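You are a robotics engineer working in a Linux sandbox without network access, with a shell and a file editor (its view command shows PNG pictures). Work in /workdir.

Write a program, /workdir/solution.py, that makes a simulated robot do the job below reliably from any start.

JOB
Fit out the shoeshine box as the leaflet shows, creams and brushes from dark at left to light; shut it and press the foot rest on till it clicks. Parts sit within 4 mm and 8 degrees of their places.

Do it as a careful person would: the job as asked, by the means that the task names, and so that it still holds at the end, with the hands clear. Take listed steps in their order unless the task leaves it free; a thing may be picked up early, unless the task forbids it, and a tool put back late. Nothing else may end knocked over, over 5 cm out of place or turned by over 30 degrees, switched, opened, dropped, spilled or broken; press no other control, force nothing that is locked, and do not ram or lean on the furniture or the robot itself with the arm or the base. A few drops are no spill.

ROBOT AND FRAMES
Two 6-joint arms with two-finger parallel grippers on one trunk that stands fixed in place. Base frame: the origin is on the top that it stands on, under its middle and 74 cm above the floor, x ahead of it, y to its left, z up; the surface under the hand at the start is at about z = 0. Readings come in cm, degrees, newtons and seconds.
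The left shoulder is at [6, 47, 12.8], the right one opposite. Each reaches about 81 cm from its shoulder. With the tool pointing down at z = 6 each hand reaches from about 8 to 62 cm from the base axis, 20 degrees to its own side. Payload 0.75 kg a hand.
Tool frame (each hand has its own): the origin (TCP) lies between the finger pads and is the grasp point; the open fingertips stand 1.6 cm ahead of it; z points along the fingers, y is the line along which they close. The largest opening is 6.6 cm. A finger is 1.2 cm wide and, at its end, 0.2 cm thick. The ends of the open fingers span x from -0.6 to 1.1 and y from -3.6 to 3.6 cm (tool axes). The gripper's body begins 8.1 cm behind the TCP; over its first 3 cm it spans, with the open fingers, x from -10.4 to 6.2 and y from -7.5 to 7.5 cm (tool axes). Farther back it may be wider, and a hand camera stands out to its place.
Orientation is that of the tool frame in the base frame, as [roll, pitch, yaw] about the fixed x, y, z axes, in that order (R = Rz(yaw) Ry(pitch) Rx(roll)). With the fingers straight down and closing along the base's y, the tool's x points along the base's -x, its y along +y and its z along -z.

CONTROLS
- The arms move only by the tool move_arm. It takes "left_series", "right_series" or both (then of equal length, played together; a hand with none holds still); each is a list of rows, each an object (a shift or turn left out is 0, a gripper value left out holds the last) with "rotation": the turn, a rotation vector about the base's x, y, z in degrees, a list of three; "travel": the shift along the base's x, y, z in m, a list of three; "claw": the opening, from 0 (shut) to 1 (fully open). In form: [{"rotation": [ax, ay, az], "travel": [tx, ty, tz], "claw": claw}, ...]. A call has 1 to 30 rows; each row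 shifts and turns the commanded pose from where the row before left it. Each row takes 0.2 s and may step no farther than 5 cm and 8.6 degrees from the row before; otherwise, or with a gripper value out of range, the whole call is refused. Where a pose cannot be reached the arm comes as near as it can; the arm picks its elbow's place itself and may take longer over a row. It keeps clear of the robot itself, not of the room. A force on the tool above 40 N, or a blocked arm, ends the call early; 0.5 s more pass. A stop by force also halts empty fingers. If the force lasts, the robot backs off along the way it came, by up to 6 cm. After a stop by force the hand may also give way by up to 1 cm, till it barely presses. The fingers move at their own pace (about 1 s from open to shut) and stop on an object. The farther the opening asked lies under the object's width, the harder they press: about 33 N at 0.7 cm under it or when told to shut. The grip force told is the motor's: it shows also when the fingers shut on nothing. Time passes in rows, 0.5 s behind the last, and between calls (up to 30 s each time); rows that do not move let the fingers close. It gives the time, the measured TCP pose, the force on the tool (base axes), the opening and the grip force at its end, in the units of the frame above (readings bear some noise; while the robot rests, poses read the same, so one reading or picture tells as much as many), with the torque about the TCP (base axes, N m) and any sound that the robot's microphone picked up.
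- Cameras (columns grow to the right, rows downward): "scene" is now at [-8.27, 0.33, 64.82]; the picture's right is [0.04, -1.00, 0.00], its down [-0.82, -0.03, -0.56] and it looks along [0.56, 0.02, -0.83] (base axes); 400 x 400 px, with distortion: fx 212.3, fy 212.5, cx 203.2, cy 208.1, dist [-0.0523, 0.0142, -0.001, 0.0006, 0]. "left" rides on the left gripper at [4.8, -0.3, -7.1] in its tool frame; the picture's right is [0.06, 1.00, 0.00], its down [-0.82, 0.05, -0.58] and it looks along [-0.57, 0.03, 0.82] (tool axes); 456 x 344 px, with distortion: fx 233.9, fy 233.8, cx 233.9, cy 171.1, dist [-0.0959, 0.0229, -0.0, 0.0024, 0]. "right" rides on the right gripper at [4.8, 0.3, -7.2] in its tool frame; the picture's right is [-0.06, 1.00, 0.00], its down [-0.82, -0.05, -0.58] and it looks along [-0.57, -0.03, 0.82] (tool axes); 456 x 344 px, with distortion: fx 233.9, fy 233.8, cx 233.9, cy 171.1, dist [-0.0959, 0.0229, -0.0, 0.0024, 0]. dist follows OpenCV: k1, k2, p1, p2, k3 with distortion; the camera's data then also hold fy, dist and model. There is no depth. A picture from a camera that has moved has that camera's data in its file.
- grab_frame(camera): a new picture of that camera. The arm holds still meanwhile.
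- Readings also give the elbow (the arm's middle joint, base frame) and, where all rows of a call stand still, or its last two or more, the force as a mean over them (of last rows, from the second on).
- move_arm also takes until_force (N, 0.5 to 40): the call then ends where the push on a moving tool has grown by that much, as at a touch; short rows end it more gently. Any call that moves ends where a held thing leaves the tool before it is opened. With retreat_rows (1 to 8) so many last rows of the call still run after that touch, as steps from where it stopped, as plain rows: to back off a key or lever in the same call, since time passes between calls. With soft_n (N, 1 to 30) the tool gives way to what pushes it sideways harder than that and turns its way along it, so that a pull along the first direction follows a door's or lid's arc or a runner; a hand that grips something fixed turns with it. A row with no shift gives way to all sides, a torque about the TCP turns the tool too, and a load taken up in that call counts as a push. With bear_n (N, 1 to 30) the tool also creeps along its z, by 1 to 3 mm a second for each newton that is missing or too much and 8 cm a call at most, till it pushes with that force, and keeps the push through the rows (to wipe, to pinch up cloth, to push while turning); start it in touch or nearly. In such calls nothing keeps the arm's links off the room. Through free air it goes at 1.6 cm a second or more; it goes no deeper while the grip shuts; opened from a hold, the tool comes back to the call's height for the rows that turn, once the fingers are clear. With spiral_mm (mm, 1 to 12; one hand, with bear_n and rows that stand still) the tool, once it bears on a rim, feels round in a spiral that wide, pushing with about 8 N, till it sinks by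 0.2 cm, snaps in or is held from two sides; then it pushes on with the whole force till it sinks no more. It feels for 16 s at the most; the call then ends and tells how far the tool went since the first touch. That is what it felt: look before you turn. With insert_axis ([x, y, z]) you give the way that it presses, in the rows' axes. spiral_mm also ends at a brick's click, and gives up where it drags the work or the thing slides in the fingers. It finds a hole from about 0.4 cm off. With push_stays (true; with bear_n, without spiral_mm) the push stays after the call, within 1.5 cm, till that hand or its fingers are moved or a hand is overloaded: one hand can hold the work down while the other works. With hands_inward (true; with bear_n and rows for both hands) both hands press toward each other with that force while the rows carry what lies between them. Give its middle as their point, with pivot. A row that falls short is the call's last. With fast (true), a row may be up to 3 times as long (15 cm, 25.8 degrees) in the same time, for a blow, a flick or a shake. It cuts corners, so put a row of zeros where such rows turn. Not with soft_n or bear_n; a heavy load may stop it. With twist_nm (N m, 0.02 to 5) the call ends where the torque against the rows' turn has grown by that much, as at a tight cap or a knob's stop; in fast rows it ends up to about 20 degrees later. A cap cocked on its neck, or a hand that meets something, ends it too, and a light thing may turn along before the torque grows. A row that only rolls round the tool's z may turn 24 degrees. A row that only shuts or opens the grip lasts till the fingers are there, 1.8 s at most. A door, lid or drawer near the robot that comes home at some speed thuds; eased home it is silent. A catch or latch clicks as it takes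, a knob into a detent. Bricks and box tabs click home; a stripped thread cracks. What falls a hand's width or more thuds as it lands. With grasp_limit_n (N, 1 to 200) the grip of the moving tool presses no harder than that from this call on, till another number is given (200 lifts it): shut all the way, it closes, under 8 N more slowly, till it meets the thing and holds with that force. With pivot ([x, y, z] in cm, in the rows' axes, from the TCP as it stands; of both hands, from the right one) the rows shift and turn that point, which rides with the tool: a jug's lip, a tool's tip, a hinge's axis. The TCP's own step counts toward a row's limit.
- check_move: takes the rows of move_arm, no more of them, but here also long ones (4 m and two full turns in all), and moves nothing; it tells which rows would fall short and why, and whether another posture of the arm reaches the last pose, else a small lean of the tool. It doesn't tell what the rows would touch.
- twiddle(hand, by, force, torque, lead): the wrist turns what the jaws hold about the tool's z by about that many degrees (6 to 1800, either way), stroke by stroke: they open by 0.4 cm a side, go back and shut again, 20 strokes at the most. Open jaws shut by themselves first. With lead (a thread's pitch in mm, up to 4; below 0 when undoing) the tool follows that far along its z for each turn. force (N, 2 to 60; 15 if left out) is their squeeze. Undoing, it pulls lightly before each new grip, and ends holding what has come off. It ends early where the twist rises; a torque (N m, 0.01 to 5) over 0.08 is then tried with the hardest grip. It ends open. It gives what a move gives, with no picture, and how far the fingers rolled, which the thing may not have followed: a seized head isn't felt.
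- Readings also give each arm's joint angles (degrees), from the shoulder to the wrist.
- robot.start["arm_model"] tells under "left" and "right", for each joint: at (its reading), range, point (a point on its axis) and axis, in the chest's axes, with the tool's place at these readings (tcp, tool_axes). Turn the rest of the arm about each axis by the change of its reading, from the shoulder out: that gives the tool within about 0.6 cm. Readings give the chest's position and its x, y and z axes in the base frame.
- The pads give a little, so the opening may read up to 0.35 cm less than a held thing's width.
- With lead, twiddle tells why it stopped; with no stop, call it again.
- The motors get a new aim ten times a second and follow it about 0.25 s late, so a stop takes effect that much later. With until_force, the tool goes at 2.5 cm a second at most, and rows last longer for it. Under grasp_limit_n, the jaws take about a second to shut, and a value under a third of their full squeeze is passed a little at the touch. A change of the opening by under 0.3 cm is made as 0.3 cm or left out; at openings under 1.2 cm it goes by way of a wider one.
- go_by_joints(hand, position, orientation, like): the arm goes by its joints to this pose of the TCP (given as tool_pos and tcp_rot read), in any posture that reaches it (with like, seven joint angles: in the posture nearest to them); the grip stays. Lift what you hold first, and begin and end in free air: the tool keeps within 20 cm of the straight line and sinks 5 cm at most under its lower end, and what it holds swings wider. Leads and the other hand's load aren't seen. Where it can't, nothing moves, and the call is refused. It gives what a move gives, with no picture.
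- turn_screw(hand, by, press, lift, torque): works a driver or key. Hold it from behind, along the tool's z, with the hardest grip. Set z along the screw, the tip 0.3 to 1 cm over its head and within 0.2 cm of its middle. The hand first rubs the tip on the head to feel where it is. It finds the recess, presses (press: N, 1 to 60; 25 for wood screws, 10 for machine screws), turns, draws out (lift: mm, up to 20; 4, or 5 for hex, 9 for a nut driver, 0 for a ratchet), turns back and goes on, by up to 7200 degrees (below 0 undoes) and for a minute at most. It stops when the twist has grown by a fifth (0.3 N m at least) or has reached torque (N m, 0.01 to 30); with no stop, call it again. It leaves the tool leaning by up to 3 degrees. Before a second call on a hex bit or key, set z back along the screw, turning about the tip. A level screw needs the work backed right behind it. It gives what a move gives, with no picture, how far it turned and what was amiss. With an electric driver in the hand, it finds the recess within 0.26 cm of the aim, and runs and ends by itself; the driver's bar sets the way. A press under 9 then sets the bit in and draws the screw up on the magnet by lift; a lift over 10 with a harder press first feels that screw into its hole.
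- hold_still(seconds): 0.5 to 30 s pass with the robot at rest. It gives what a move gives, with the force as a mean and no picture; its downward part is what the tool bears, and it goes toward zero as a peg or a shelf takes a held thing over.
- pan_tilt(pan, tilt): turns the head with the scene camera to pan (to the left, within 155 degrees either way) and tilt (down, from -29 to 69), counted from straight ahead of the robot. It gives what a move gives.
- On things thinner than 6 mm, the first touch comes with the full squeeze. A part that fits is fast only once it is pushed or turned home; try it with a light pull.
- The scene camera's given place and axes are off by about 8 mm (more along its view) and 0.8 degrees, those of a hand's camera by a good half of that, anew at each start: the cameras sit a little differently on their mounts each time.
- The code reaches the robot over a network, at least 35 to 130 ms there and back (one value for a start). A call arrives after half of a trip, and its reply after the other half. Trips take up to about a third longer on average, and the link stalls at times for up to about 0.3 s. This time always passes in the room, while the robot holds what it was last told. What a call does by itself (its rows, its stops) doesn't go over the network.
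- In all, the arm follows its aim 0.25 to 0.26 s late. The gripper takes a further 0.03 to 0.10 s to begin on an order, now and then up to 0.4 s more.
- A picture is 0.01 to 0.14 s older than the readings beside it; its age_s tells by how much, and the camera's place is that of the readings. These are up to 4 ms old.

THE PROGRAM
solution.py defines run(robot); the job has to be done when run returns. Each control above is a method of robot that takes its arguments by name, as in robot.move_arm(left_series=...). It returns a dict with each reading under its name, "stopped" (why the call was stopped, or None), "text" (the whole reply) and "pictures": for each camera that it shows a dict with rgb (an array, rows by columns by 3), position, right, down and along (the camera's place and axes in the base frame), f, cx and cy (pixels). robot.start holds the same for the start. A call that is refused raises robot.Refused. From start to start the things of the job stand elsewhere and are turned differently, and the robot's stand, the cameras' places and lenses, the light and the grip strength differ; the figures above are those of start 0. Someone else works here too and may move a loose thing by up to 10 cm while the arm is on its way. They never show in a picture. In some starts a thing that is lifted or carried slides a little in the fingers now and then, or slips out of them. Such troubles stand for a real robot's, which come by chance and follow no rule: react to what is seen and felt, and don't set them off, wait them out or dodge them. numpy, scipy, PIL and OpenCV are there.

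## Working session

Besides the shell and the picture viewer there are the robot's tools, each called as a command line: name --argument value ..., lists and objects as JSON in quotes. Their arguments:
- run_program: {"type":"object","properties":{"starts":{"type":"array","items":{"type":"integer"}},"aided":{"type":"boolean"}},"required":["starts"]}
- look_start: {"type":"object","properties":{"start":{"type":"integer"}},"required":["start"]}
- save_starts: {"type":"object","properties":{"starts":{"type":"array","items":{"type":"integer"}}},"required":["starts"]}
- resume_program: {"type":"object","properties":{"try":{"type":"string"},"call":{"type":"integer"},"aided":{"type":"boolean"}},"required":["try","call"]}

Start 0 reads:
clock: 0.0
left_tool_pos: [28.89, 75.38, 27.3]
left_tcp_rot: [-178.8, -1.1, -179.8]
left_wrist_force: [0.5, -1.0, 0.7]
left_ft_torque: [-0.03, -0.01, 0.0]
left_gripper_width: 6.61
left_gripper_force: 0.0
left_joint angles: [-51.1, 2.8, 0.0, 78.0, -0.1, 100.8, -50.9]
left_elbow: [10.71, 52.81, 42.51]
right_tool_pos: [27.67, -8.27, 28.02]
right_tcp_rot: [-179.0, -0.7, -179.6]
right_wrist_force: [0.1, 0.7, -0.2]
right_ft_torque: [0.0, -0.02, 0.01]
right_gripper_width: 6.61
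right_gripper_force: 0.1
right_joint angles: [60.7, 21.0, 0.0, 51.0, 0.1, 109.3, 60.3]
right_elbow: [14.0, -32.78, 38.7]
chest position: [0.01, -0.01, 12.82]
chest axes: [[1.0, -0.0004, 0.0], [0.0004, 1.0, 0.0], [0.0, 0.0, 1.0]]
head pan, tilt: [2.4, 55.6]
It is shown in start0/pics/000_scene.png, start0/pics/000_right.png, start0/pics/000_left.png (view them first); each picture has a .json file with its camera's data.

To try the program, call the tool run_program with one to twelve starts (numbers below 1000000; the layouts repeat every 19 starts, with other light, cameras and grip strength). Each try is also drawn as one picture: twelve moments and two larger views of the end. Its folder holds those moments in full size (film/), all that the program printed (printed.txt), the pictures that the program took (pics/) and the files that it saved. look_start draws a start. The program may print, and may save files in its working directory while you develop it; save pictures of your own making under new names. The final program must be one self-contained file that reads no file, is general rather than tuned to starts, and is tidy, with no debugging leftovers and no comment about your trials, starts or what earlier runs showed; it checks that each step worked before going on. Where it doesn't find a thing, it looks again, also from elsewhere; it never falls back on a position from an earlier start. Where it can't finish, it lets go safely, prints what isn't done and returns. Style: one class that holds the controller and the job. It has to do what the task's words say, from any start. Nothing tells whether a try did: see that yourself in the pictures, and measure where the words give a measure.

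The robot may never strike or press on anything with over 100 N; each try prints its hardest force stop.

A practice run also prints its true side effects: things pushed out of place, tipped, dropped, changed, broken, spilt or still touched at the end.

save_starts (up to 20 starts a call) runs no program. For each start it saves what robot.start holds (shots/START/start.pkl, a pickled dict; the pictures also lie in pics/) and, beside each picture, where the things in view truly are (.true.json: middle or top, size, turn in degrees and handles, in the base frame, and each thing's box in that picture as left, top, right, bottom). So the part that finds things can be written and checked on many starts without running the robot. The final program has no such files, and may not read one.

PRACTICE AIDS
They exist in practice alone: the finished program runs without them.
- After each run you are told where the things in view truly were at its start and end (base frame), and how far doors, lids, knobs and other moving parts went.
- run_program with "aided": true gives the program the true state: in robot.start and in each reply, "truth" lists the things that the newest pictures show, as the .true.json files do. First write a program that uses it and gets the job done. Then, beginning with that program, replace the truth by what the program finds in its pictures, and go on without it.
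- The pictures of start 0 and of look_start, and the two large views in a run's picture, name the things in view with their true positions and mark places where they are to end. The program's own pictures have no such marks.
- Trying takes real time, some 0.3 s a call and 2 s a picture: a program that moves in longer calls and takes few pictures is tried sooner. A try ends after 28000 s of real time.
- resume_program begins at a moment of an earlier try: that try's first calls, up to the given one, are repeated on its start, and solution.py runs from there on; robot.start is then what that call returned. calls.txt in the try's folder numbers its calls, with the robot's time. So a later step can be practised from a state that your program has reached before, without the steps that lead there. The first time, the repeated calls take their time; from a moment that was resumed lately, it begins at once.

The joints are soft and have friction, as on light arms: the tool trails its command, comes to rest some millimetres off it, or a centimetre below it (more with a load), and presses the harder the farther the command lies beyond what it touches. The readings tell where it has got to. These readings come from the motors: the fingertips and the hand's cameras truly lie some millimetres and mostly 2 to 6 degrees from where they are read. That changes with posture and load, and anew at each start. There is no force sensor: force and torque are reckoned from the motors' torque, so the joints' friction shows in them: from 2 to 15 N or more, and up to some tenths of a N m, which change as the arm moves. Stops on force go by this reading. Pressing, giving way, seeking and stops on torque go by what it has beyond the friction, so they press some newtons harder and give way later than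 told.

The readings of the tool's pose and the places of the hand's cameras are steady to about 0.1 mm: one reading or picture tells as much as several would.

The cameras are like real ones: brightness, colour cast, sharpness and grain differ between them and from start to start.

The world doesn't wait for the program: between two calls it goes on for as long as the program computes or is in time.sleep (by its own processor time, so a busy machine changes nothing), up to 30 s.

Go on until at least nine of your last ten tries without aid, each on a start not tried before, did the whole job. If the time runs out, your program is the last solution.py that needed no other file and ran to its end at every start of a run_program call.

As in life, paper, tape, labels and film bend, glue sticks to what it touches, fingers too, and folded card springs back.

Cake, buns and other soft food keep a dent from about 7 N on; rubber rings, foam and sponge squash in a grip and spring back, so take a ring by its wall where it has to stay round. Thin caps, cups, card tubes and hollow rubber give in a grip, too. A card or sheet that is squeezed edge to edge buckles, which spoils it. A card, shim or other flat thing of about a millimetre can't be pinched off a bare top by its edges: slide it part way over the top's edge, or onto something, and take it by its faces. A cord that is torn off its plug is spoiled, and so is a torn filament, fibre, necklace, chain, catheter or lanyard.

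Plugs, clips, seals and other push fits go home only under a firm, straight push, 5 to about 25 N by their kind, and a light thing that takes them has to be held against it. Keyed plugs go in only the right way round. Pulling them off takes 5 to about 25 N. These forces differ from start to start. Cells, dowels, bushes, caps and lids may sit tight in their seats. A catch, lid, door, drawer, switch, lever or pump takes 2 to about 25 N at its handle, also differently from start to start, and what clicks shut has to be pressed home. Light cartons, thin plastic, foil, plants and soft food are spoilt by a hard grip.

```bash
cd /workdir; ls -laR . | head -50; cat start0/pics/*.json; nproc; free -g
```

```text
.:
total 16
drwxr-xr-x  4 agent agent 4096 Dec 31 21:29 .
drwxr-xr-x 22 root  root  4096 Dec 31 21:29 ..
drwxr-xr-x  2 agent agent 4096 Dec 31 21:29 pics
drwxr-xr-x  3 agent agent 4096 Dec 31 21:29 start0

./pics:
total 8
drwxr-xr-x 2 agent agent 4096 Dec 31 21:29 .
drwxr-xr-x 4 agent agent 4096 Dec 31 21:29 ..

./start0:
total 12
drwxr-xr-x 3 agent agent 4096 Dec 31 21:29 .
drwxr-xr-x 4 agent agent 4096 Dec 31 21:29 ..
drwxr-xr-x 2 agent agent 4096 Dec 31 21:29 pics

./start0/pics:
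total 708
drwxr-xr-x 2 agent agent   4096 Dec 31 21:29 .
drwxr-xr-x 3 agent agent   4096 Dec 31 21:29 ..
-rw-r--r-- 1 agent agent    271 Jan  1  1970 000_left.json
-rw-r--r-- 1 agent agent 227620 Jan  1  1970 000_left.png
-rw-r--r-- 1 agent agent    272 Jan  1  1970 000_right.json
-rw-r--r-- 1 agent agent 210491 Jan  1  1970 000_right.png
-rw-r--r-- 1 agent agent    272 Jan  1  1970 000_scene.json
-rw-r--r-- 1 agent agent 259892 Jan  1  1970 000_scene.png
{"position": [24.23, 75.27, 34.6], "right": [-0.0638, 0.9978, -0.0202], "down": [0.8262, 0.0642, 0.5596], "along": [0.5597, 0.0189, -0.8285], "f": 233.9, "cx": 233.9, "cy": 171.1, "fy": 233.8, "dist": [-0.0959, 0.0229, -0.0, 0.0024, 0], "model": "radial", "age_s": 0.048}{"position": [23.0, -7.93, 35.19], "right": [0.0531, 0.9984, -0.0186], "down": [0.8229, -0.0332, 0.5671], "along": [0.5657, -0.0454, -0.8234], "f": 233.9, "cx": 233.9, "cy": 171.1, "fy": 233.8, "dist": [-0.0959, 0.0229, -0.0, 0.0024, 0], "model": "radial", "age_s": 0.041}{"position": [-8.27, 0.33, 64.82], "right": [0.0419, -0.9991, 0.0], "down": [-0.8248, -0.0346, -0.5643], "along": [0.5638, 0.0237, -0.8256], "f": 212.3, "cx": 203.2, "cy": 208.1, "fy": 212.5, "dist": [-0.0523, 0.0142, -0.001, 0.0006, 0], "model": "radial", "age_s": 0.037}2
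               total        used        free      shared  buff/cache   available
Mem:               3           0           3           0           0           3
Swap:              0           0           0
```

View /workdir/start0/pics/000_scene.png

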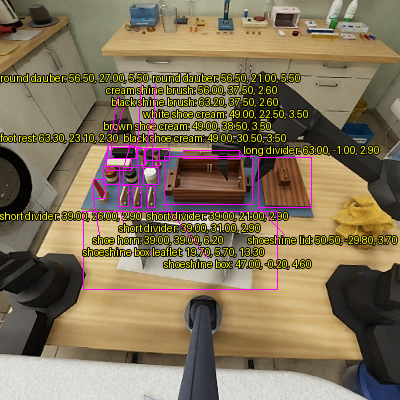

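View /workdir/start0/pics/000_right.png

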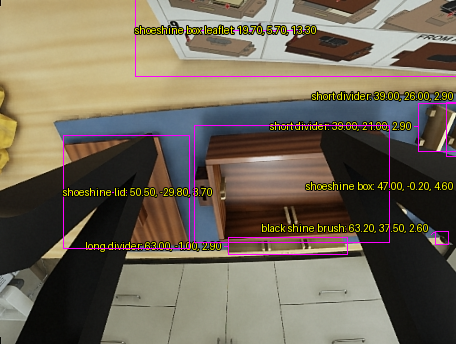

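View /workdir/start0/pics/000_left.png

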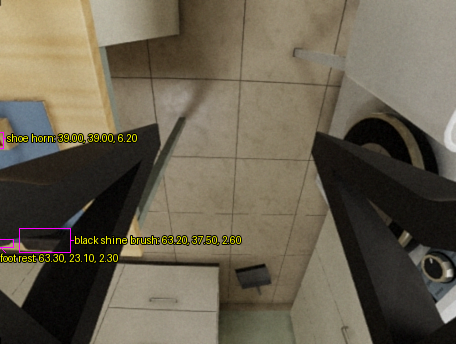

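save_starts --starts '[0,1,2,3,4,5,6,7,8,9,10,11,12,13,14,15,16,17,18]'

```text
shots/0: start.pkl, pics/000_scene.true.json, pics/000_right.true.json, pics/000_left.true.json
shots/1: start.pkl, pics/000_scene.true.json, pics/000_right.true.json, pics/000_left.true.json
shots/2: start.pkl, pics/000_scene.true.json, pics/000_right.true.json, pics/000_left.true.json
shots/3: start.pkl, pics/000_scene.true.json, pics/000_right.true.json, pics/000_left.true.json
shots/4: start.pkl, pics/000_scene.true.json, pics/000_right.true.json, pics/000_left.true.json
shots/5: start.pkl, pics/000_scene.true.json, pics/000_right.true.json, pics/000_left.true.json
shots/6: start.pkl, pics/000_scene.true.json, pics/000_right.true.json, pics/000_left.true.json
shots/7: start.pkl, pics/000_scene.true.json, pics/000_right.true.json, pics/000_left.true.json
shots/8: start.pkl, pics/000_scene.true.json, pics/000_right.true.json, pics/000_left.true.json
shots/9: start.pkl, pics/000_scene.true.json, pics/000_right.true.json, pics/000_left.true.json
shots/10: start.pkl, pics/000_scene.true.json, pics/000_right.true.json, pics/000_left.true.json
shots/11: start.pkl, pics/000_scene.true.json, pics/000_right.true.json, pics/000_left.true.json
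shots/12: start.pkl, pics/000_scene.true.json, pics/000_right.true.json, pics/000_left.true.json
shots/13: start.pkl, pics/000_scene.true.json, pics/000_right.true.json, pics/000_left.true.json
shots/14: start.pkl, pics/000_scene.true.json, pics/000_right.true.json, pics/000_left.true.json
shots/15: start.pkl, pics/000_scene.true.json, pics/000_right.true.json, pics/000_left.true.json
shots/16: start.pkl, pics/000_scene.true.json, pics/000_right.true.json, pics/000_left.true.json
shots/17: start.pkl, pics/000_scene.true.json, pics/000_right.true.json, pics/000_left.true.json
shots/18: start.pkl, pics/000_scene.true.json, pics/000_right.true.json, pics/000_left.true.json
```

look_start --start 1

```text
clock: 0.0
left_tool_pos: [28.41, 21.15, 31.39]
left_tcp_rot: [179.2, -0.6, 179.7]
left_wrist_force: [-0.3, 0.3, 0.2]
left_ft_torque: [-0.03, 0.01, 0.0]
left_gripper_width: 6.59
left_gripper_force: 0.1
left_joint angles: [49.1, -0.3, 0.0, 73.8, 0.0, 107.6, 48.8]
left_elbow: [9.8, 42.6, 42.81]
right_tool_pos: [34.63, -6.25, 23.47]
right_tcp_rot: [-178.9, -0.8, -179.6]
right_wrist_force: [0.3, -0.1, 0.6]
right_ft_torque: [0.0, 0.06, -0.02]
right_gripper_width: 6.59
right_gripper_force: 0.0
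right_joint angles: [54.9, 34.0, 0.0, 38.4, 0.1, 109.0, 54.5]
right_elbow: [18.5, -29.19, 34.3]
chest position: [-0.01, -0.0, 12.81]
chest axes: [[1.0, -0.0004, 0.0], [0.0004, 1.0, 0.0], [0.0, 0.0, 1.0]]
head pan, tilt: [-0.3, 47.1]
pictures: runs/002_start1/pics/000_scene.png, runs/002_start1/pics/000_right.png, runs/002_start1/pics/000_left.png
```

```bash
cd /workdir; cat shots/0/pics/000_scene.true.json; echo; cat shots/0/pics/000_right.true.json; echo; ls -R shots/0; python3 -c "
import pickle
d=pickle.load(open('shots/0/start.pkl','rb'))
for k,v in d.items():
    if k=='pictures':
        for c,p in v.items(): print(c,{a:(b if a!='rgb' else b.shape) for a,b in p.items()})
    else: print(k,v)
"
```

```text
{"time_s": 0.0, "things": [{"name": "long divider", "centre": [63.0, -1.0, 2.9], "size": [23.8, 2.0, 4.0], "yaw": 90.0, "tilt": 0, "foot_top_z": [0.9, 4.9], "box": [183, 150, 239, 158]}, {"name": "short divider", "centre": [39.0, 21.0, 2.9], "size": [0.6, 7.0, 4.0], "yaw": 90.0, "tilt": 0, "foot_top_z": [0.9, 4.9], "box": [147, 186, 154, 207]}, {"name": "short divider", "centre": [39.0, 26.0, 2.9], "size": [0.6, 7.0, 4.0], "yaw": 90.0, "tilt": 0, "foot_top_z": [0.9, 4.9], "box": [133, 186, 141, 207]}, {"name": "short divider", "centre": [39.0, 31.0, 2.9], "size": [0.6, 7.0, 4.0], "yaw": 90.0, "tilt": 0, "foot_top_z": [0.9, 4.9], "box": [119, 185, 128, 206]}, {"name": "black shoe cream", "centre": [49.0, 30.5, 3.5], "size": [4.7, 4.7, 5.2], "yaw": 90.0, "tilt": 0, "foot_top_z": [0.9, 6.1], "box": [123, 167, 138, 184]}, {"name": "brown shoe cream", "centre": [49.0, 38.5, 3.5], "size": [4.7, 4.7, 5.2], "yaw": 90.0, "tilt": 0, "foot_top_z": [0.9, 6.1], "box": [103, 166, 119, 184]}, {"name": "white shoe cream", "centre": [49.0, 22.5, 3.5], "size": [4.7, 4.7, 5.2], "yaw":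 90.0, "tilt": 0, "foot_top_z": [0.9, 6.1], "box": [143, 167, 158, 184]}, {"name": "black shine brush", "centre": [63.2, 37.5, 2.6], "size": [10.0, 4.0, 3.4], "yaw": 90.0, "tilt": 0, "foot_top_z": [0.9, 4.3], "box": [111, 147, 136, 158]}, {"name": "cream shine brush", "centre": [56.0, 37.5, 2.6], "size": [10.0, 4.0, 3.4], "yaw": 90.0, "tilt": 0, "foot_top_z": [0.9, 4.3], "box": [106, 158, 131, 170]}, {"name": "round dauber", "centre": [56.5, 21.0, 5.5], "size": [2.5, 2.5, 9.1], "yaw": 90.0, "tilt": 0, "foot_top_z": [0.9, 10.0], "box": [152, 149, 159, 165]}, {"name": "round dauber", "centre": [56.5, 27.0, 5.5], "size": [2.5, 2.5, 9.1], "yaw": 90.0, "tilt": 0, "foot_top_z": [0.9, 10.0], "box": [137, 148, 145, 165]}, {"name": "shoe horn", "centre": [39.0, 39.0, 6.2], "size": [0.4, 3.0, 10.5], "yaw": 90.0, "tilt": 0, "foot_top_z": [0.9, 11.4], "box": [93, 179, 105, 198]}, {"name": "shoeshine lid", "centre": [50.5, -29.8, 3.7], "size": [25.8, 16.8, 5.5], "yaw": 180.0, "tilt": 0, "foot_top_z": [0.9, 6.4], "box": [258, 157, 311, 207]}, {"name": "foot rest", "centre": [63.3, 23.1, 2.3], "size": [11.3, 5.2, 2.7], "yaw": 90.0, "tilt": 0, "foot_top_z": [0.9, 3.6], "box": [144, 148, 169, 160]}, {"name": "shoeshine box leaflet", "centre": [19.7, 5.7, 13.3], "size": [42.0, 19.3, 26.5], "yaw": 84.0, "tilt": 0, "foot_top_z": [0.0, 26.5], "box": [83, 211, 277, 289]}, {"name": "shoeshine box", "centre": [47.0, -0.2, 4.6], "size": [32.4, 16.8, 7.4], "yaw": 90.0, "tilt": 0, "foot_top_z": [0.9, 8.3], "box": [164, 156, 252, 204]}]}
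{"time_s": 0.0, "things": [{"name": "long divider", "centre": [63.0, -1.0, 2.9], "size": [23.8, 2.0, 4.0], "yaw": 90.0, "tilt": 0, "foot_top_z": [0.9, 4.9], "box": [228, 237, 347, 254]}, {"name": "short divider", "centre": [39.0, 21.0, 2.9], "size": [0.6, 7.0, 4.0], "yaw": 90.0, "tilt": 0, "foot_top_z": [0.9, 4.9], "box": [418, 103, 457, 151]}, {"name": "short divider", "centre": [39.0, 26.0, 2.9], "size": [0.6, 7.0, 4.0], "yaw": 90.0, "tilt": 0, "foot_top_z": [0.9, 4.9], "box": [446, 102, 476, 156]}, {"name": "short divider", "centre": [39.0, 31.0, 2.9], "size": [0.6, 7.0, 4.0], "yaw": 90.0, "tilt": 0, "foot_top_z": [0.9, 4.9]}, {"name": "black shoe cream", "centre": [49.0, 30.5, 3.5], "size": [4.7, 4.7, 5.2], "yaw": 90.0, "tilt": 0, "foot_top_z": [0.9, 6.1]}, {"name": "brown shoe cream", "centre": [49.0, 38.5, 3.5], "size": [4.7, 4.7, 5.2], "yaw": 90.0, "tilt": 0, "foot_top_z": [0.9, 6.1]}, {"name": "white shoe cream", "centre": [49.0, 22.5, 3.5], "size": [4.7, 4.7, 5.2], "yaw": 90.0, "tilt": 0, "foot_top_z": [0.9, 6.1]}, {"name": "black shine brush", "centre": [63.2, 37.5, 2.6], "size": [10.0, 4.0, 3.4], "yaw": 90.0, "tilt": 0, "foot_top_z": [0.9, 4.3], "box": [435, 231, 448, 244]}, {"name": "cream shine brush", "centre": [56.0, 37.5, 2.6], "size": [10.0, 4.0, 3.4], "yaw": 90.0, "tilt": 0, "foot_top_z": [0.9, 4.3]}, {"name": "round dauber", "centre": [56.5, 21.0, 5.5], "size": [2.5, 2.5, 9.1], "yaw": 90.0, "tilt": 0, "foot_top_z": [0.9, 10.0]}, {"name": "round dauber", "centre": [56.5, 27.0, 5.5], "size": [2.5, 2.5, 9.1], "yaw": 90.0, "tilt": 0, "foot_top_z": [0.9, 10.0]}, {"name": "shoe horn", "centre": [39.0, 39.0, 6.2], "size": [0.4, 3.0, 10.5], "yaw": 90.0, "tilt": 0, "foot_top_z": [0.9, 11.4]}, {"name": "shoeshine lid", "centre": [50.5, -29.8, 3.7], "size": [25.8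, 16.8, 5.5], "yaw": 180.0, "tilt": 0, "foot_top_z": [0.9, 6.4], "box": [63, 135, 189, 248]}, {"name": "foot rest", "centre": [63.3, 23.1, 2.3], "size": [11.3, 5.2, 2.7], "yaw": 90.0, "tilt": 0, "foot_top_z": [0.9, 3.6]}, {"name": "shoeshine box leaflet", "centre": [19.7, 5.7, 13.3], "size": [42.0, 19.3, 26.5], "yaw": 84.0, "tilt": 0, "foot_top_z": [0.0, 26.5], "box": [135, -14, 475, 76]}, {"name": "shoeshine box", "centre": [47.0, -0.2, 4.6], "size": [32.4, 16.8, 7.4], "yaw": 90.0, "tilt": 0, "foot_top_z": [0.9, 8.3], "box": [194, 125, 389, 242]}]}
shots/0:
pics
start.pkl

shots/0/pics:
000_left.json
000_left.png
000_left.true.json
000_right.json
000_right.png
000_right.true.json
000_scene.json
000_scene.png
000_scene.true.json
stopped None
text clock: 0.0
left_tool_pos: [28.89, 75.38, 27.3]
left_tcp_rot: [-178.8, -1.1, -179.8]
left_wrist_force: [0.5, -1.0, 0.7]
left_ft_torque: [-0.03, -0.01, 0.0]
left_gripper_width: 6.61
left_gripper_force: 0.0
left_joint angles: [-51.1, 2.8, 0.0, 78.0, -0.1, 100.8, -50.9]
left_elbow: [10.71, 52.81, 42.51]
right_tool_pos: [27.67, -8.27, 28.02]
right_tcp_rot: [-179.0, -0.7, -179.6]
right_wrist_force: [0.1, 0.7, -0.2]
right_ft_torque: [0.0, -0.02, 0.01]
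right_gripper_width: 6.61
right_gripper_force: 0.1
right_joint angles: [60.7, 21.0, 0.0, 51.0, 0.1, 109.3, 60.3]
right_elbow: [14.0, -32.78, 38.7]
chest position: [0.01, -0.01, 12.82]
chest axes: [[1.0, -0.0004, 0.0], [0.0004, 1.0, 0.0], [0.0, 0.0, 1.0]]
head pan, tilt: [2.4, 55.6]
clock 0.0
left_tool_pos [28.89, 75.38, 27.3]
left_tcp_rot [-178.8, -1.1, -179.8]
left_wrist_force [0.5, -1.0, 0.7]
left_ft_torque [-0.03, -0.01, 0.0]
left_gripper_width 6.61
left_gripper_force 0.0
left_joint angles [-51.1, 2.8, 0.0, 78.0, -0.1, 100.8, -50.9]
left_elbow [10.71, 52.81, 42.51]
right_tool_pos [27.67, -8.27, 28.02]
right_tcp_rot [-179.0, -0.7, -179.6]
right_wrist_force [0.1, 0.7, -0.2]
right_ft_torque [0.0, -0.02, 0.01]
right_gripper_width 6.61
right_gripper_force 0.1
right_joint angles [60.7, 21.0, 0.0, 51.0, 0.1, 109.3, 60.3]
right_elbow [14.0, -32.78, 38.7]
chest position [0.01, -0.01, 12.82]
chest axes [[1.0, -0.0004, 0.0], [0.0004, 1.0, 0.0], [0.0, 0.0, 1.0]]
head pan, tilt [2.4, 55.6]
scene {'position': array([-8.27,  0.33, 64.82]), 'right': array([ 0.0419, -0.9991,  0.    ]), 'down': array([-0.8248, -0.0346, -0.5643]), 'along': array([ 0.5638,  0.0237, -0.8256]), 'f': 212.3, 'cx': 203.2, 'cy': 208.1, 'fy': 212.5, 'dist': array([-0.0523,  0.0142, -0.001 ,  0.0006,  0.    ]), 'model': 'radial', 'age_s': 0.037, 'rgb': (400, 400, 3)}
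right {'position': array([23.  , -7.93, 35.19]), 'right': array([ 0.0531,  0.9984, -0.0186]), 'down': array([ 0.8229, -0.0332,  0.5671]), 'along': array([ 0.5657, -0.0454, -0.8234]), 'f': 233.9, 'cx': 233.9, 'cy': 171.1, 'fy': 233.8, 'dist': array([-0.0959,  0.0229, -0.    ,  0.0024,  0.    ]), 'model': 'radial', 'age_s': 0.041, 'rgb': (344, 456, 3)}
left {'position': array([24.23, 75.27, 34.6 ]), 'right': array([-0.0638,  0.9978, -0.0202]), 'down': array([0.8262, 0.0642, 0.5596]), 'along': array([ 0.5597,  0.0189, -0.8285]), 'f': 233.9, 'cx': 233.9, 'cy': 171.1, 'fy': 233.8, 'dist': array([-0.0959,  0.0229, -0.    ,  0.0024,  0.    ]), 'model': 'radial', 'age_s': 0.048, 'rgb': (344, 456, 3)}
arm_model {'left': {'at': [-51.12, 2.77, 0.0, 78.02, -0.11, 100.84, -50.93], 'range': [[-175.0, 175.0], [-104.0, 70.0], [0.0, 0.0], [2.0, 178.0], [-175.0, 175.0], [-105.0, 126.0], [-175.0, 175.0]], 'point': [[6.0, 47.0, -4.8], [6.0, 47.0, 0.0], [6.0, 47.0, 0.0], [10.64, 52.76, 29.68], [23.04, 68.13, 32.88], [29.23, 75.81, 34.48], [29.03, 75.59, 24.01]], 'axis': [[0.0, 0.0, -1.0], [-0.7784, 0.6277, 0.0], [0.0, 0.0, 0.0], [-0.7784, 0.6277, 0.0], [-0.6196, -0.7684, -0.1601], [-0.7786, 0.6275, 0.0019], [0.0192, 0.0209, 0.9996]], 'slides': [False, False, False, False, False, False, False], 'tcp': [28.86, 75.39, 14.52], 'tool_axes': [[-0.9998, -0.0042, 0.0185], [-0.0046, 0.9998, -0.0208], [-0.0184, -0.0209, -0.9996]]}, 'right': {'at': [60.73, 20.97, 0.0, 50.98, 0.14, 109.26, 60.31], 'range': [[-175.0, 175.0], [-104.0, 70.0], [0.0, 0.0], [2.0, 178.0], [-175.0, 175.0], [-105.0, 126.0], [-175.0, 175.0]], 'point': [[6.0, -47.0, -4.8], [6.0, -47.0, 0.0], [6.0, -47.0, 0.0], [13.97, -32.79, 25.89], [23.27, -16.2, 32.08], [27.91, -7.9, 35.18], [27.78, -8.08, 24.71]], 'axis': [[0.0, 0.0, 1.0], [-0.8723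, 0.489, 0.0], [0.0, 0.0, 0.0], [-0.8723, 0.489, 0.0], [0.4649, 0.8294, 0.3099], [-0.8727, 0.4883, 0.0024], [-0.0124, -0.0172, -0.9998]], 'slides': [False, False, False, False, False, False, False], 'tcp': [27.67, -8.25, 15.21], 'tool_axes': [[-0.9999, -0.0073, 0.0117], [-0.0075, 0.9998, -0.0171], [-0.0116, -0.0172, -0.9998]]}}
```

View /workdir/runs/002_start1/pics/000_scene.png

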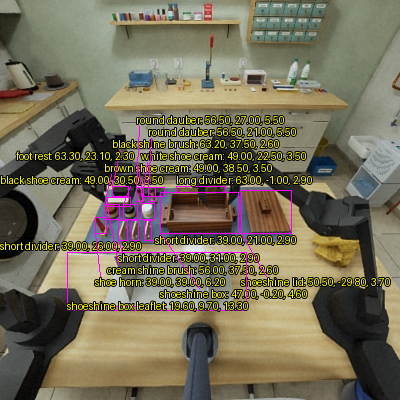

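```bash
cd /workdir; python3 -c "
import json,pickle
for s in range(19):
    d=json.load(open(f'shots/{s}/pics/000_scene.true.json'))
    st=pickle.load(open(f'shots/{s}/start.pkl','rb'))
    print('---',s,st['left_tool_pos'],st['right_tool_pos'],st['head pan, tilt'],st['pictures']['scene']['position'],st['chest position'])
    print('; '.join(f\"{t['name']} {t['centre']} {t['yaw']}\" for t in d['things']))
"
python3 -c "
from PIL import Image
ims=[Image.open(f'/workdir/shots/{s}/pics/000_scene.png') for s in range(12)]
W=Image.new('RGB',(1600,1200))
for i,im in enumerate(ims): W.paste(im,((i%4)*400,(i//4)*400))
W.save('/workdir/pics/sc12.png')
"
```

```text
--- 0 [28.89, 75.38, 27.3] [27.67, -8.27, 28.02] [2.4, 55.6] [-8.27  0.33 64.82] [0.01, -0.01, 12.82]
long divider [63.0, -1.0, 2.9] 90.0; short divider [39.0, 21.0, 2.9] 90.0; short divider [39.0, 26.0, 2.9] 90.0; short divider [39.0, 31.0, 2.9] 90.0; black shoe cream [49.0, 30.5, 3.5] 90.0; brown shoe cream [49.0, 38.5, 3.5] 90.0; white shoe cream [49.0, 22.5, 3.5] 90.0; black shine brush [63.2, 37.5, 2.6] 90.0; cream shine brush [56.0, 37.5, 2.6] 90.0; round dauber [56.5, 21.0, 5.5] 90.0; round dauber [56.5, 27.0, 5.5] 90.0; shoe horn [39.0, 39.0, 6.2] 90.0; shoeshine lid [50.5, -29.8, 3.7] 180.0; foot rest [63.3, 23.1, 2.3] 90.0; shoeshine box leaflet [19.7, 5.7, 13.3] 84.0; shoeshine box [47.0, -0.2, 4.6] 90.0
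--- 1 [28.41, 21.15, 31.39] [34.63, -6.25, 23.47] [-0.3, 47.1] [-7.330e+00 -4.000e-02  6.604e+01] [-0.01, -0.0, 12.81]
long divider [63.0, -1.0, 2.9] 90.0; short divider [39.0, 21.0, 2.9] 90.0; short divider [39.0, 26.0, 2.9] 90.0; short divider [39.0, 31.0, 2.9] 90.0; black shoe cream [49.0, 30.5, 3.5] 90.0; brown shoe cream [49.0, 38.5, 3.5] 90.0; white shoe cream [49.0, 22.5, 3.5] 90.0; black shine brush [63.2, 37.5, 2.6] 90.0; cream shine brush [56.0, 37.5, 2.6] 90.0; round dauber [56.5, 21.0, 5.5] 90.0; round dauber [56.5, 27.0, 5.5] 90.0; shoe horn [39.0, 39.0, 6.2] 90.0; shoeshine lid [50.5, -29.8, 3.7] 180.0; foot rest [63.3, 23.1, 2.3] 90.0; shoeshine box [47.0, -0.2, 4.6] 90.0; shoeshine box leaflet [19.6, 9.7, 13.3] 87.0
--- 2 [28.83, 75.27, 22.64] [34.48, -7.1, 23.52] [0.8, 49.5] [-7.58  0.13 65.69] [0.01, -0.01, 12.82]
long divider [63.0, -1.0, 2.9] 90.0; short divider [39.0, 21.0, 2.9] 90.0; short divider [39.0, 26.0, 2.9] 90.0; short divider [39.0, 31.0, 2.9] 90.0; black shoe cream [49.0, 30.5, 3.5] 90.0; brown shoe cream [49.0, 38.5, 3.5] 90.0; white shoe cream [49.0, 22.5, 3.5] 90.0; black shine brush [63.2, 37.5, 2.6] 90.0; cream shine brush [56.0, 37.5, 2.6] 90.0; round dauber [56.5, 21.0, 5.5] 90.0; round dauber [56.5, 27.0, 5.5] 90.0; shoe horn [39.0, 39.0, 6.2] 90.0; shoeshine lid [50.5, -29.8, 3.7] 180.0; foot rest [63.3, 23.1, 2.3] 90.0; shoeshine box leaflet [20.1, -6.0, 13.3] 96.0; shoeshine box [47.0, -0.2, 4.6] 90.0
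--- 3 [28.63, 20.82, 30.55] [34.4, -7.46, 23.51] [3.0, 39.6] [-6.68  0.48 67.21] [-0.01, 0.02, 12.8]
long divider [63.0, -1.0, 2.9] 90.0; short divider [39.0, 21.0, 2.9] 90.0; short divider [39.0, 26.0, 2.9] 90.0; short divider [39.0, 31.0, 2.9] 90.0; black shoe cream [49.0, 30.5, 3.5] 90.0; brown shoe cream [49.0, 38.5, 3.5] 90.0; white shoe cream [49.0, 22.5, 3.5] 90.0; black shine brush [63.2, 37.5, 2.6] 90.0; cream shine brush [56.0, 37.5, 2.6] 90.0; round dauber [56.5, 21.0, 5.5] 90.0; round dauber [56.5, 27.0, 5.5] 90.0; shoe horn [39.0, 39.0, 6.2] 90.0; shoeshine lid [50.5, -29.8, 3.7] 180.0; foot rest [63.3, 23.2, 2.3] 90.0; shoeshine box [47.0, -0.2, 4.6] 90.0; shoeshine box leaflet [19.4, 11.5, 13.3] 94.0
--- 4 [28.78, 75.36, 22.9] [34.4, -7.73, 26.08] [-1.7, 56.5] [-8.38 -0.21 64.7 ] [0.0, -0.01, 12.79]
long divider [63.0, -1.0, 2.9] 90.0; short divider [39.0, 21.0, 2.9] 90.0; short divider [39.0, 26.0, 2.9] 90.0; short divider [39.0, 31.0, 2.9] 90.0; black shoe cream [49.0, 30.5, 3.5] 90.0; brown shoe cream [49.0, 38.5, 3.5] 90.0; white shoe cream [49.0, 22.5, 3.5] 90.0; black shine brush [63.2, 37.5, 2.6] 90.0; cream shine brush [56.0, 37.5, 2.6] 90.0; round dauber [56.5, 21.0, 5.5] 90.0; round dauber [56.5, 27.0, 5.5] 90.0; shoe horn [39.0, 39.0, 6.2] 90.0; shoeshine lid [50.5, -29.8, 3.7] 180.0; foot rest [63.3, 23.1, 2.3] 90.0; shoeshine box [47.0, -0.2, 4.6] 90.0; shoeshine box leaflet [18.6, 9.5, 13.3] 91.0
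--- 5 [29.08, 20.21, 30.22] [34.27, -8.01, 23.55] [-1.2, 42.8] [-6.94 -0.19 66.7 ] [0.0, 0.02, 12.79]
long divider [63.0, -1.0, 2.9] 90.0; short divider [39.0, 21.0, 2.9] 90.0; short divider [39.0, 26.0, 2.9] 90.0; short divider [39.0, 31.0, 2.9] 90.0; black shoe cream [49.0, 30.5, 3.5] 90.0; brown shoe cream [49.0, 38.5, 3.5] 90.0; white shoe cream [49.0, 22.5, 3.5] 90.0; black shine brush [63.2, 37.5, 2.6] 90.0; cream shine brush [56.0, 37.5, 2.6] 90.0; round dauber [56.5, 21.0, 5.5] 90.0; round dauber [56.5, 27.0, 5.5] 90.0; shoe horn [39.0, 39.0, 6.2] 90.0; shoeshine lid [50.5, -29.8, 3.7] 180.0; foot rest [63.3, 23.1, 2.3] 90.0; shoeshine box leaflet [20.6, 4.3, 13.3] 86.0; shoeshine box [47.0, -0.2, 4.6] 90.0
--- 6 [29.23, 19.98, 29.85] [33.65, -10.42, 23.59] [-2.6, 56.1] [-8.34 -0.34 64.75] [0.01, 0.01, 12.79]
long divider [63.0, -1.0, 2.9] 90.0; short divider [39.0, 21.0, 2.9] 90.0; short divider [39.0, 26.0, 2.9] 90.0; short divider [39.0, 31.0, 2.9] 90.0; black shoe cream [49.0, 30.5, 3.5] 90.0; brown shoe cream [49.0, 38.5, 3.5] 90.0; white shoe cream [49.0, 22.5, 3.5] 90.0; black shine brush [63.2, 37.5, 2.6] 90.0; cream shine brush [56.0, 37.5, 2.6] 90.0; round dauber [56.5, 21.0, 5.5] 90.0; round dauber [56.5, 27.0, 5.5] 90.0; shoe horn [39.0, 39.0, 6.2] 90.0; shoeshine lid [50.5, -29.8, 3.7] 180.0; foot rest [63.3, 23.1, 2.3] 90.0; shoeshine box leaflet [19.2, 3.2, 13.3] 94.0; shoeshine box [47.0, -0.2, 4.6] 90.0
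--- 7 [34.99, 22.9, 23.72] [27.75, -7.6, 26.02] [0.1, 46.8] [-7.300e+00  1.000e-02  6.609e+01] [-0.01, 0.02, 12.82]
long divider [63.0, -1.0, 2.9] 90.0; short divider [39.0, 21.0, 2.9] 90.0; short divider [39.0, 26.0, 2.9] 90.0; short divider [39.0, 31.0, 2.9] 90.0; black shoe cream [49.0, 30.5, 3.5] 90.0; brown shoe cream [49.0, 38.5, 3.5] 90.0; white shoe cream [49.0, 22.5, 3.5] 90.0; black shine brush [63.2, 37.5, 2.6] 90.0; cream shine brush [56.0, 37.5, 2.6] 90.0; round dauber [56.5, 21.0, 5.5] 90.0; round dauber [56.5, 27.0, 5.5] 90.0; shoe horn [39.0, 39.0, 6.2] 90.0; shoeshine lid [50.5, -29.8, 3.7] 180.0; foot rest [63.3, 23.2, 2.3] 90.0; shoeshine box leaflet [20.3, 9.5, 13.3] 87.0; shoeshine box [47.0, -0.2, 4.6] 90.0
--- 8 [28.81, 75.31, 25.93] [33.75, -10.08, 23.59] [1.9, 45.5] [-7.18  0.31 66.29] [-0.0, -0.0, 12.81]
long divider [63.0, -1.0, 2.9] 90.0; short divider [39.0, 21.0, 2.9] 90.0; short divider [39.0, 26.0, 2.9] 90.0; short divider [39.0, 31.0, 2.9] 90.0; black shoe cream [49.0, 30.5, 3.5] 90.0; brown shoe cream [49.0, 38.5, 3.5] 90.0; white shoe cream [49.0, 22.5, 3.5] 90.0; black shine brush [63.2, 37.5, 2.6] 90.0; cream shine brush [56.0, 37.5, 2.6] 90.0; round dauber [56.5, 21.0, 5.5] 90.0; round dauber [56.5, 27.0, 5.5] 90.0; shoe horn [39.0, 39.0, 6.2] 90.0; shoeshine lid [50.5, -29.8, 3.7] 180.0; foot rest [63.3, 23.1, 2.3] 90.0; shoeshine box [47.0, -0.2, 4.6] 90.0; shoeshine box leaflet [20.9, 13.5, 13.3] 92.0
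--- 9 [28.61, 75.08, 26.76] [33.79, -9.85, 23.56] [0.4, 50.7] [-7.700e+00  6.000e-02  6.551e+01] [-0.0, -0.01, 12.82]
long divider [63.0, -1.0, 2.9] 90.0; short divider [39.0, 21.0, 2.9] 90.0; short divider [39.0, 26.0, 2.9] 90.0; short divider [39.0, 31.0, 2.9] 90.0; black shoe cream [49.0, 30.5, 3.5] 90.0; brown shoe cream [49.0, 38.5, 3.5] 90.0; white shoe cream [49.0, 22.5, 3.5] 90.0; black shine brush [63.2, 37.5, 2.6] 90.0; cream shine brush [56.0, 37.5, 2.6] 90.0; round dauber [56.5, 21.0, 5.5] 90.0; round dauber [56.5, 27.0, 5.5] 90.0; shoe horn [39.0, 39.0, 6.2] 90.0; shoeshine lid [50.5, -29.8, 3.7] 180.0; foot rest [63.3, 23.1, 2.3] 90.0; shoeshine box leaflet [16.7, 3.8, 13.3] 87.0; shoeshine box [47.0, -0.2, 4.6] 90.0
--- 10 [28.79, 75.3, 22.75] [34.52, -6.96, 23.54] [1.9, 50.3] [-7.67  0.28 65.56] [0.0, -0.01, 12.81]
long divider [63.0, -1.0, 2.9] 90.0; short divider [39.0, 21.0, 2.9] 90.0; short divider [39.0, 26.0, 2.9] 90.0; short divider [39.0, 31.0, 2.9] 90.0; black shoe cream [49.0, 30.5, 3.5] 90.0; brown shoe cream [49.0, 38.5, 3.5] 90.0; white shoe cream [49.0, 22.5, 3.5] 90.0; black shine brush [63.2, 37.5, 2.6] 90.0; cream shine brush [56.0, 37.5, 2.6] 90.0; round dauber [56.5, 21.0, 5.5] 90.0; round dauber [56.5, 27.0, 5.5] 90.0; shoe horn [39.0, 39.0, 6.2] 90.0; shoeshine lid [50.5, -29.8, 3.7] 180.0; foot rest [63.3, 23.1, 2.3] 90.0; shoeshine box leaflet [18.6, 2.8, 13.3] 88.0; shoeshine box [47.0, -0.2, 4.6] 90.0
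--- 11 [28.79, 75.27, 22.64] [28.04, -6.7, 27.73] [1.4, 59.0] [-8.69  0.18 64.38] [-0.01, 0.01, 12.79]
long divider [63.0, -1.0, 2.9] 90.0; short divider [39.0, 21.0, 2.9] 90.0; short divider [39.0, 26.0, 2.9] 90.0; short divider [39.0, 31.0, 2.9] 90.0; black shoe cream [49.0, 30.5, 3.5] 90.0; brown shoe cream [49.0, 38.5, 3.5] 90.0; white shoe cream [49.0, 22.5, 3.5] 90.0; black shine brush [63.2, 37.5, 2.6] 90.0; cream shine brush [56.0, 37.5, 2.6] 90.0; round dauber [56.5, 21.0, 5.5] 90.0; round dauber [56.5, 27.0, 5.5] 90.0; shoe horn [39.0, 39.0, 6.2] 90.0; shoeshine lid [50.5, -29.8, 3.7] 180.0; foot rest [63.3, 23.2, 2.3] 90.0; shoeshine box leaflet [21.3, 5.2, 13.3] 87.0; shoeshine box [47.0, -0.2, 4.6] 90.0
--- 12 [22.83, 67.74, 28.25] [27.14, -9.66, 27.69] [-2.9, 47.7] [-7.39 -0.43 65.95] [0.01, -0.01, 12.79]
long divider [63.0, -1.0, 2.9] 90.0; short divider [39.0, 21.0, 2.9] 90.0; short divider [39.0, 26.0, 2.9] 90.0; short divider [39.0, 31.0, 2.9] 90.0; black shoe cream [49.0, 30.5, 3.5] 90.0; brown shoe cream [49.0, 38.5, 3.5] 90.0; white shoe cream [49.0, 22.5, 3.5] 90.0; black shine brush [63.2, 37.5, 2.6] 90.0; cream shine brush [56.0, 37.5, 2.6] 90.0; round dauber [56.5, 21.0, 5.5] 90.0; round dauber [56.5, 27.0, 5.5] 90.0; shoe horn [39.0, 39.0, 6.2] 90.0; shoeshine lid [50.5, -29.8, 3.7] 180.0; foot rest [63.3, 23.1, 2.3] 90.0; shoeshine box leaflet [19.5, 10.4, 13.3] 93.0; shoeshine box [47.0, -0.2, 4.6] 90.0
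--- 13 [28.83, 75.41, 25.97] [33.2, -11.72, 23.62] [5.1, 57.5] [-8.52  0.67 64.57] [-0.01, 0.0, 12.79]
long divider [63.0, -1.0, 2.9] 90.0; short divider [39.0, 21.0, 2.9] 90.0; short divider [39.0, 26.0, 2.9] 90.0; short divider [39.0, 31.0, 2.9] 90.0; black shoe cream [49.0, 30.5, 3.5] 90.0; brown shoe cream [49.0, 38.5, 3.5] 90.0; white shoe cream [49.0, 22.5, 3.5] 90.0; black shine brush [63.2, 37.5, 2.6] 90.0; cream shine brush [56.0, 37.5, 2.6] 90.0; round dauber [56.5, 21.0, 5.5] 90.0; round dauber [56.5, 27.0, 5.5] 90.0; shoe horn [39.0, 39.0, 6.2] 90.0; shoeshine lid [50.5, -29.8, 3.7] 180.0; foot rest [63.3, 23.1, 2.3] 90.0; shoeshine box [47.0, -0.2, 4.6] 90.0; shoeshine box leaflet [18.8, 13.2, 13.3] 86.0
--- 14 [28.81, 75.28, 22.89] [34.35, -7.54, 23.47] [1.9, 50.5] [-7.69  0.27 65.54] [0.0, 0.02, 12.78]
long divider [63.0, -1.0, 2.9] 90.0; short divider [39.0, 21.0, 2.9] 90.0; short divider [39.0, 26.0, 2.9] 90.0; short divider [39.0, 31.0, 2.9] 90.0; black shoe cream [49.0, 30.5, 3.5] 90.0; brown shoe cream [49.0, 38.5, 3.5] 90.0; white shoe cream [49.0, 22.5, 3.5] 90.0; black shine brush [63.2, 37.5, 2.6] 90.0; cream shine brush [56.0, 37.5, 2.6] 90.0; round dauber [56.5, 21.0, 5.5] 90.0; round dauber [56.5, 27.0, 5.5] 90.0; shoe horn [39.0, 39.0, 6.2] 90.0; shoeshine lid [50.5, -29.8, 3.7] 180.0; foot rest [63.3, 23.1, 2.3] 90.0; shoeshine box leaflet [20.3, 1.9, 13.3] 86.0; shoeshine box [47.0, -0.2, 4.6] 90.0
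--- 15 [28.76, 75.31, 22.64] [34.71, -5.95, 23.5] [2.0, 52.5] [-7.91  0.29 65.25] [-0.0, -0.0, 12.81]
long divider [63.0, -1.0, 2.9] 90.0; short divider [39.0, 21.0, 2.9] 90.0; short divider [39.0, 26.0, 2.9] 90.0; short divider [39.0, 31.0, 2.9] 90.0; black shoe cream [49.0, 30.5, 3.5] 90.0; brown shoe cream [49.0, 38.5, 3.5] 90.0; white shoe cream [49.0, 22.5, 3.5] 90.0; black shine brush [63.2, 37.5, 2.6] 90.0; cream shine brush [56.0, 37.5, 2.6] 90.0; round dauber [56.5, 21.0, 5.5] 90.0; round dauber [56.5, 27.0, 5.5] 90.0; shoe horn [39.0, 39.0, 6.2] 90.0; shoeshine lid [50.5, -29.8, 3.7] 180.0; foot rest [63.3, 23.1, 2.3] 90.0; shoeshine box leaflet [21.6, -6.9, 13.3] 93.0; shoeshine box [47.0, -0.2, 4.6] 90.0
--- 16 [28.79, 75.32, 22.57] [33.99, -9.42, 23.59] [0.2, 44.5] [-7.080e+00  5.000e-02  6.644e+01] [-0.02, -0.01, 12.81]
long divider [63.0, -1.0, 2.9] 90.0; short divider [39.0, 21.0, 2.9] 90.0; short divider [39.0, 26.0, 2.9] 90.0; short divider [39.0, 31.0, 2.9] 90.0; black shoe cream [49.0, 30.5, 3.5] 90.0; brown shoe cream [49.0, 38.5, 3.5] 90.0; white shoe cream [49.0, 22.5, 3.5] 90.0; black shine brush [63.2, 37.5, 2.6] 90.0; cream shine brush [56.0, 37.5, 2.6] 90.0; round dauber [56.5, 21.0, 5.5] 90.0; round dauber [56.5, 27.0, 5.5] 90.0; shoe horn [39.0, 39.0, 6.2] 90.0; shoeshine lid [50.5, -29.8, 3.7] 180.0; foot rest [63.3, 23.1, 2.3] 90.0; shoeshine box leaflet [20.3, 1.3, 13.3] 86.0; shoeshine box [47.0, -0.2, 4.6] 90.0
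--- 17 [39.42, 29.6, 23.72] [33.63, -10.44, 23.58] [0.7, 56.7] [-8.39  0.1  64.68] [-0.01, 0.0, 12.81]
long divider [63.0, -1.0, 2.9] 90.0; short divider [39.0, 21.0, 2.9] 90.0; short divider [39.0, 26.0, 2.9] 90.0; short divider [39.0, 31.0, 2.9] 90.0; black shoe cream [49.0, 30.5, 3.5] 90.0; brown shoe cream [49.0, 38.5, 3.5] 90.0; white shoe cream [49.0, 22.5, 3.5] 90.0; black shine brush [63.2, 37.5, 2.6] 90.0; cream shine brush [56.0, 37.5, 2.6] 90.0; round dauber [56.5, 21.0, 5.5] 90.0; round dauber [56.5, 27.0, 5.5] 90.0; shoe horn [39.0, 39.0, 6.2] 90.0; shoeshine lid [50.5, -29.8, 3.7] 180.0; foot rest [63.3, 23.1, 2.3] 90.0; shoeshine box leaflet [19.0, -3.5, 13.3] 89.0; shoeshine box [47.0, -0.2, 4.6] 90.0
--- 18 [34.54, 23.51, 23.69] [33.72, -10.11, 23.52] [2.4, 48.3] [-7.46  0.35 65.86] [-0.0, 0.01, 12.8]
long divider [63.0, -1.0, 2.9] 90.0; short divider [39.0, 21.0, 2.9] 90.0; short divider [39.0, 26.0, 2.9] 90.0; short divider [39.0, 31.0, 2.9] 90.0; black shoe cream [49.0, 30.5, 3.5] 90.0; brown shoe cream [49.0, 38.5, 3.5] 90.0; white shoe cream [49.0, 22.5, 3.5] 90.0; black shine brush [63.2, 37.5, 2.6] 90.0; cream shine brush [56.0, 37.5, 2.6] 90.0; round dauber [56.5, 21.0, 5.5] 90.0; round dauber [56.5, 27.0, 5.5] 90.0; shoe horn [39.0, 39.0, 6.2] 90.0; shoeshine lid [50.5, -29.8, 3.7] 180.0; foot rest [63.3, 23.1, 2.3] 90.0; shoeshine box leaflet [19.8, 6.4, 13.3] 89.0; shoeshine box [47.0, -0.2, 4.6] 90.0
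```

View /workdir/pics/sc12.png

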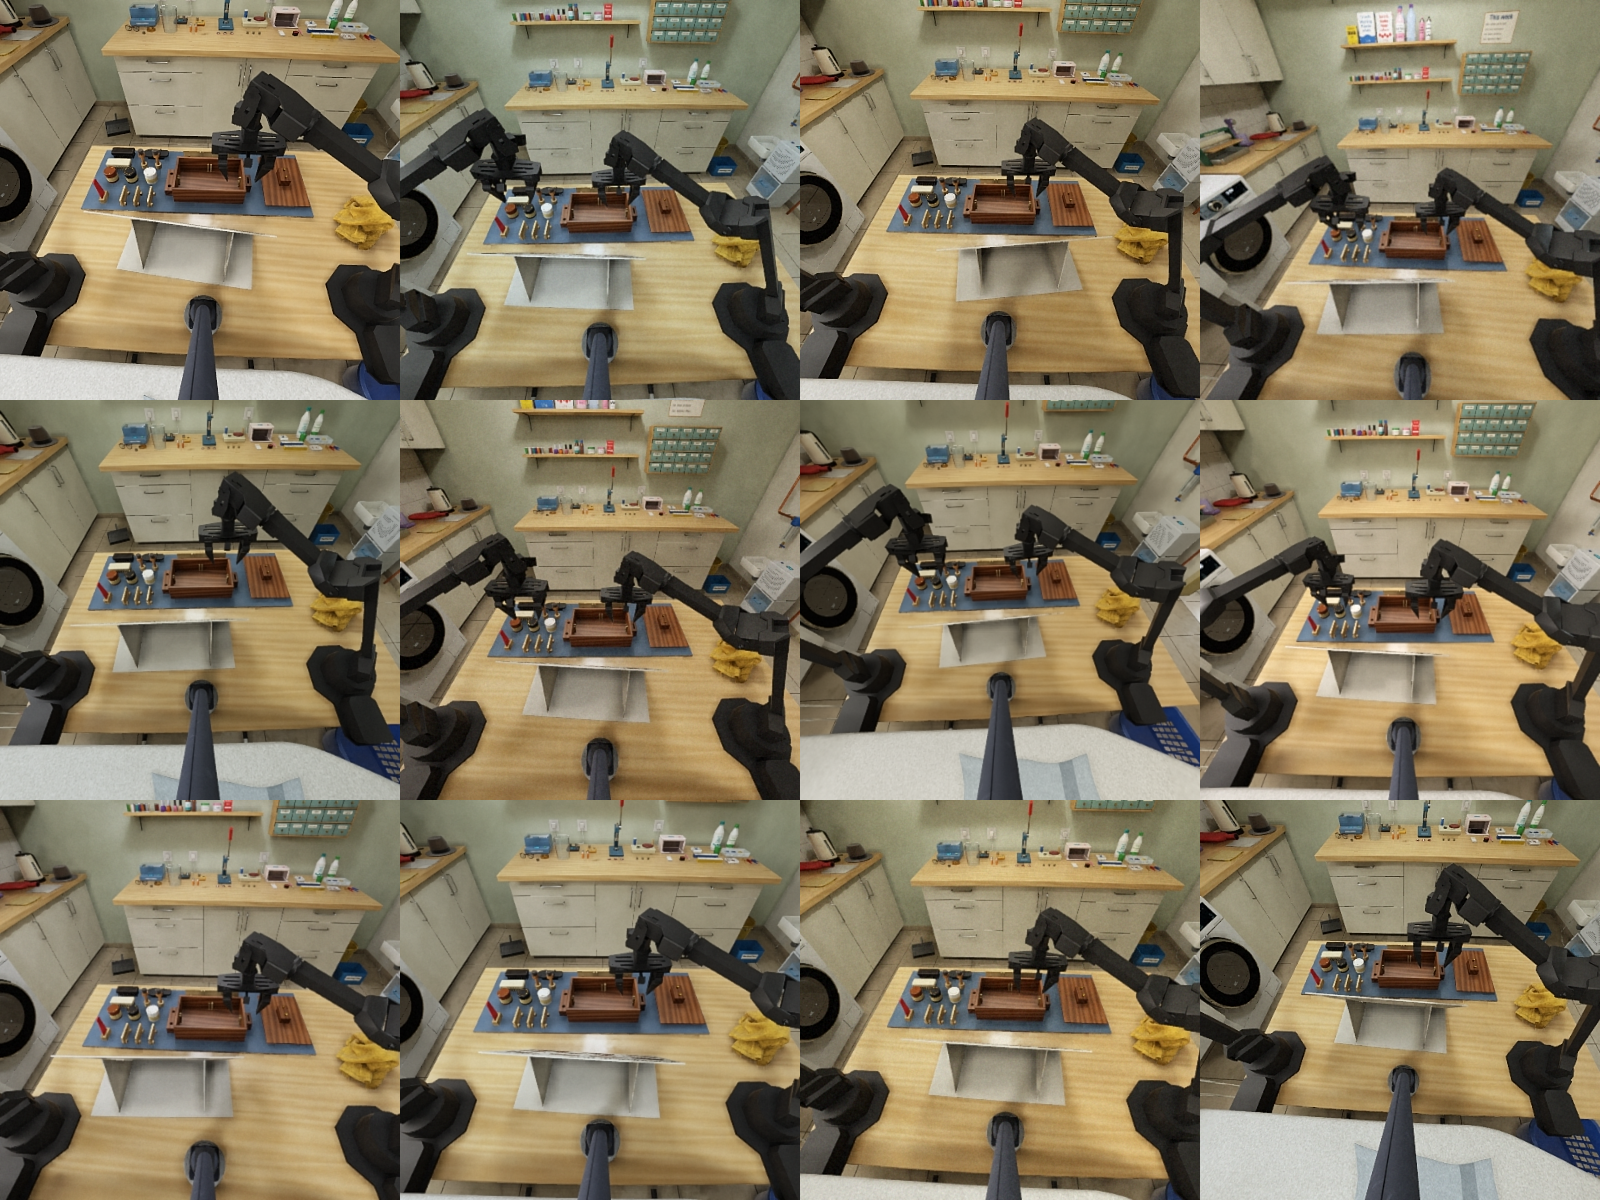

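```bash
cd /workdir
cat > solution.py <<'E'
import numpy as np, pickle
from scipy.spatial.transform import Rotation as Rot
def Rm(rpy): return Rot.from_euler('xyz', rpy, degrees=True).as_matrix()
def rpy(R): return Rot.from_matrix(R).as_euler('xyz', degrees=True).tolist()
def show(r, h):
    print(r['clock'], r['stopped'], r[h+'_tool_pos'], r[h+'_tcp_rot'], r[h+'_joint angles'], r[h+'_wrist_force'], list(r.get('pictures', {})))
def run(robot):
    h='right'
    r=robot.move_arm(right_series=[{'travel':[0.04,0,0.02]}]*4)
    print(r['text'])
    show(r,h)
    for pos,o in [([50,0,30],[180,0,90]),([48,5,24],[180,20,0]),([40,-4,22],[180,25,0]),([40,6,22],[180,25,0]),([40,16,22],[180,25,0]),([38,16,14],[180,25,0]),([38,6,14],[180,25,0]),([38,-4,14],[180,25,0])]:
        try:
            r=robot.go_by_joints(hand=h,position=pos,orientation=o)
            show(r,h)
            r=robot.grab_frame(camera=h)
            print(r.keys())
        except robot.Refused as e:
            print('refused',pos,e)
E
```

```text
(no output)
```

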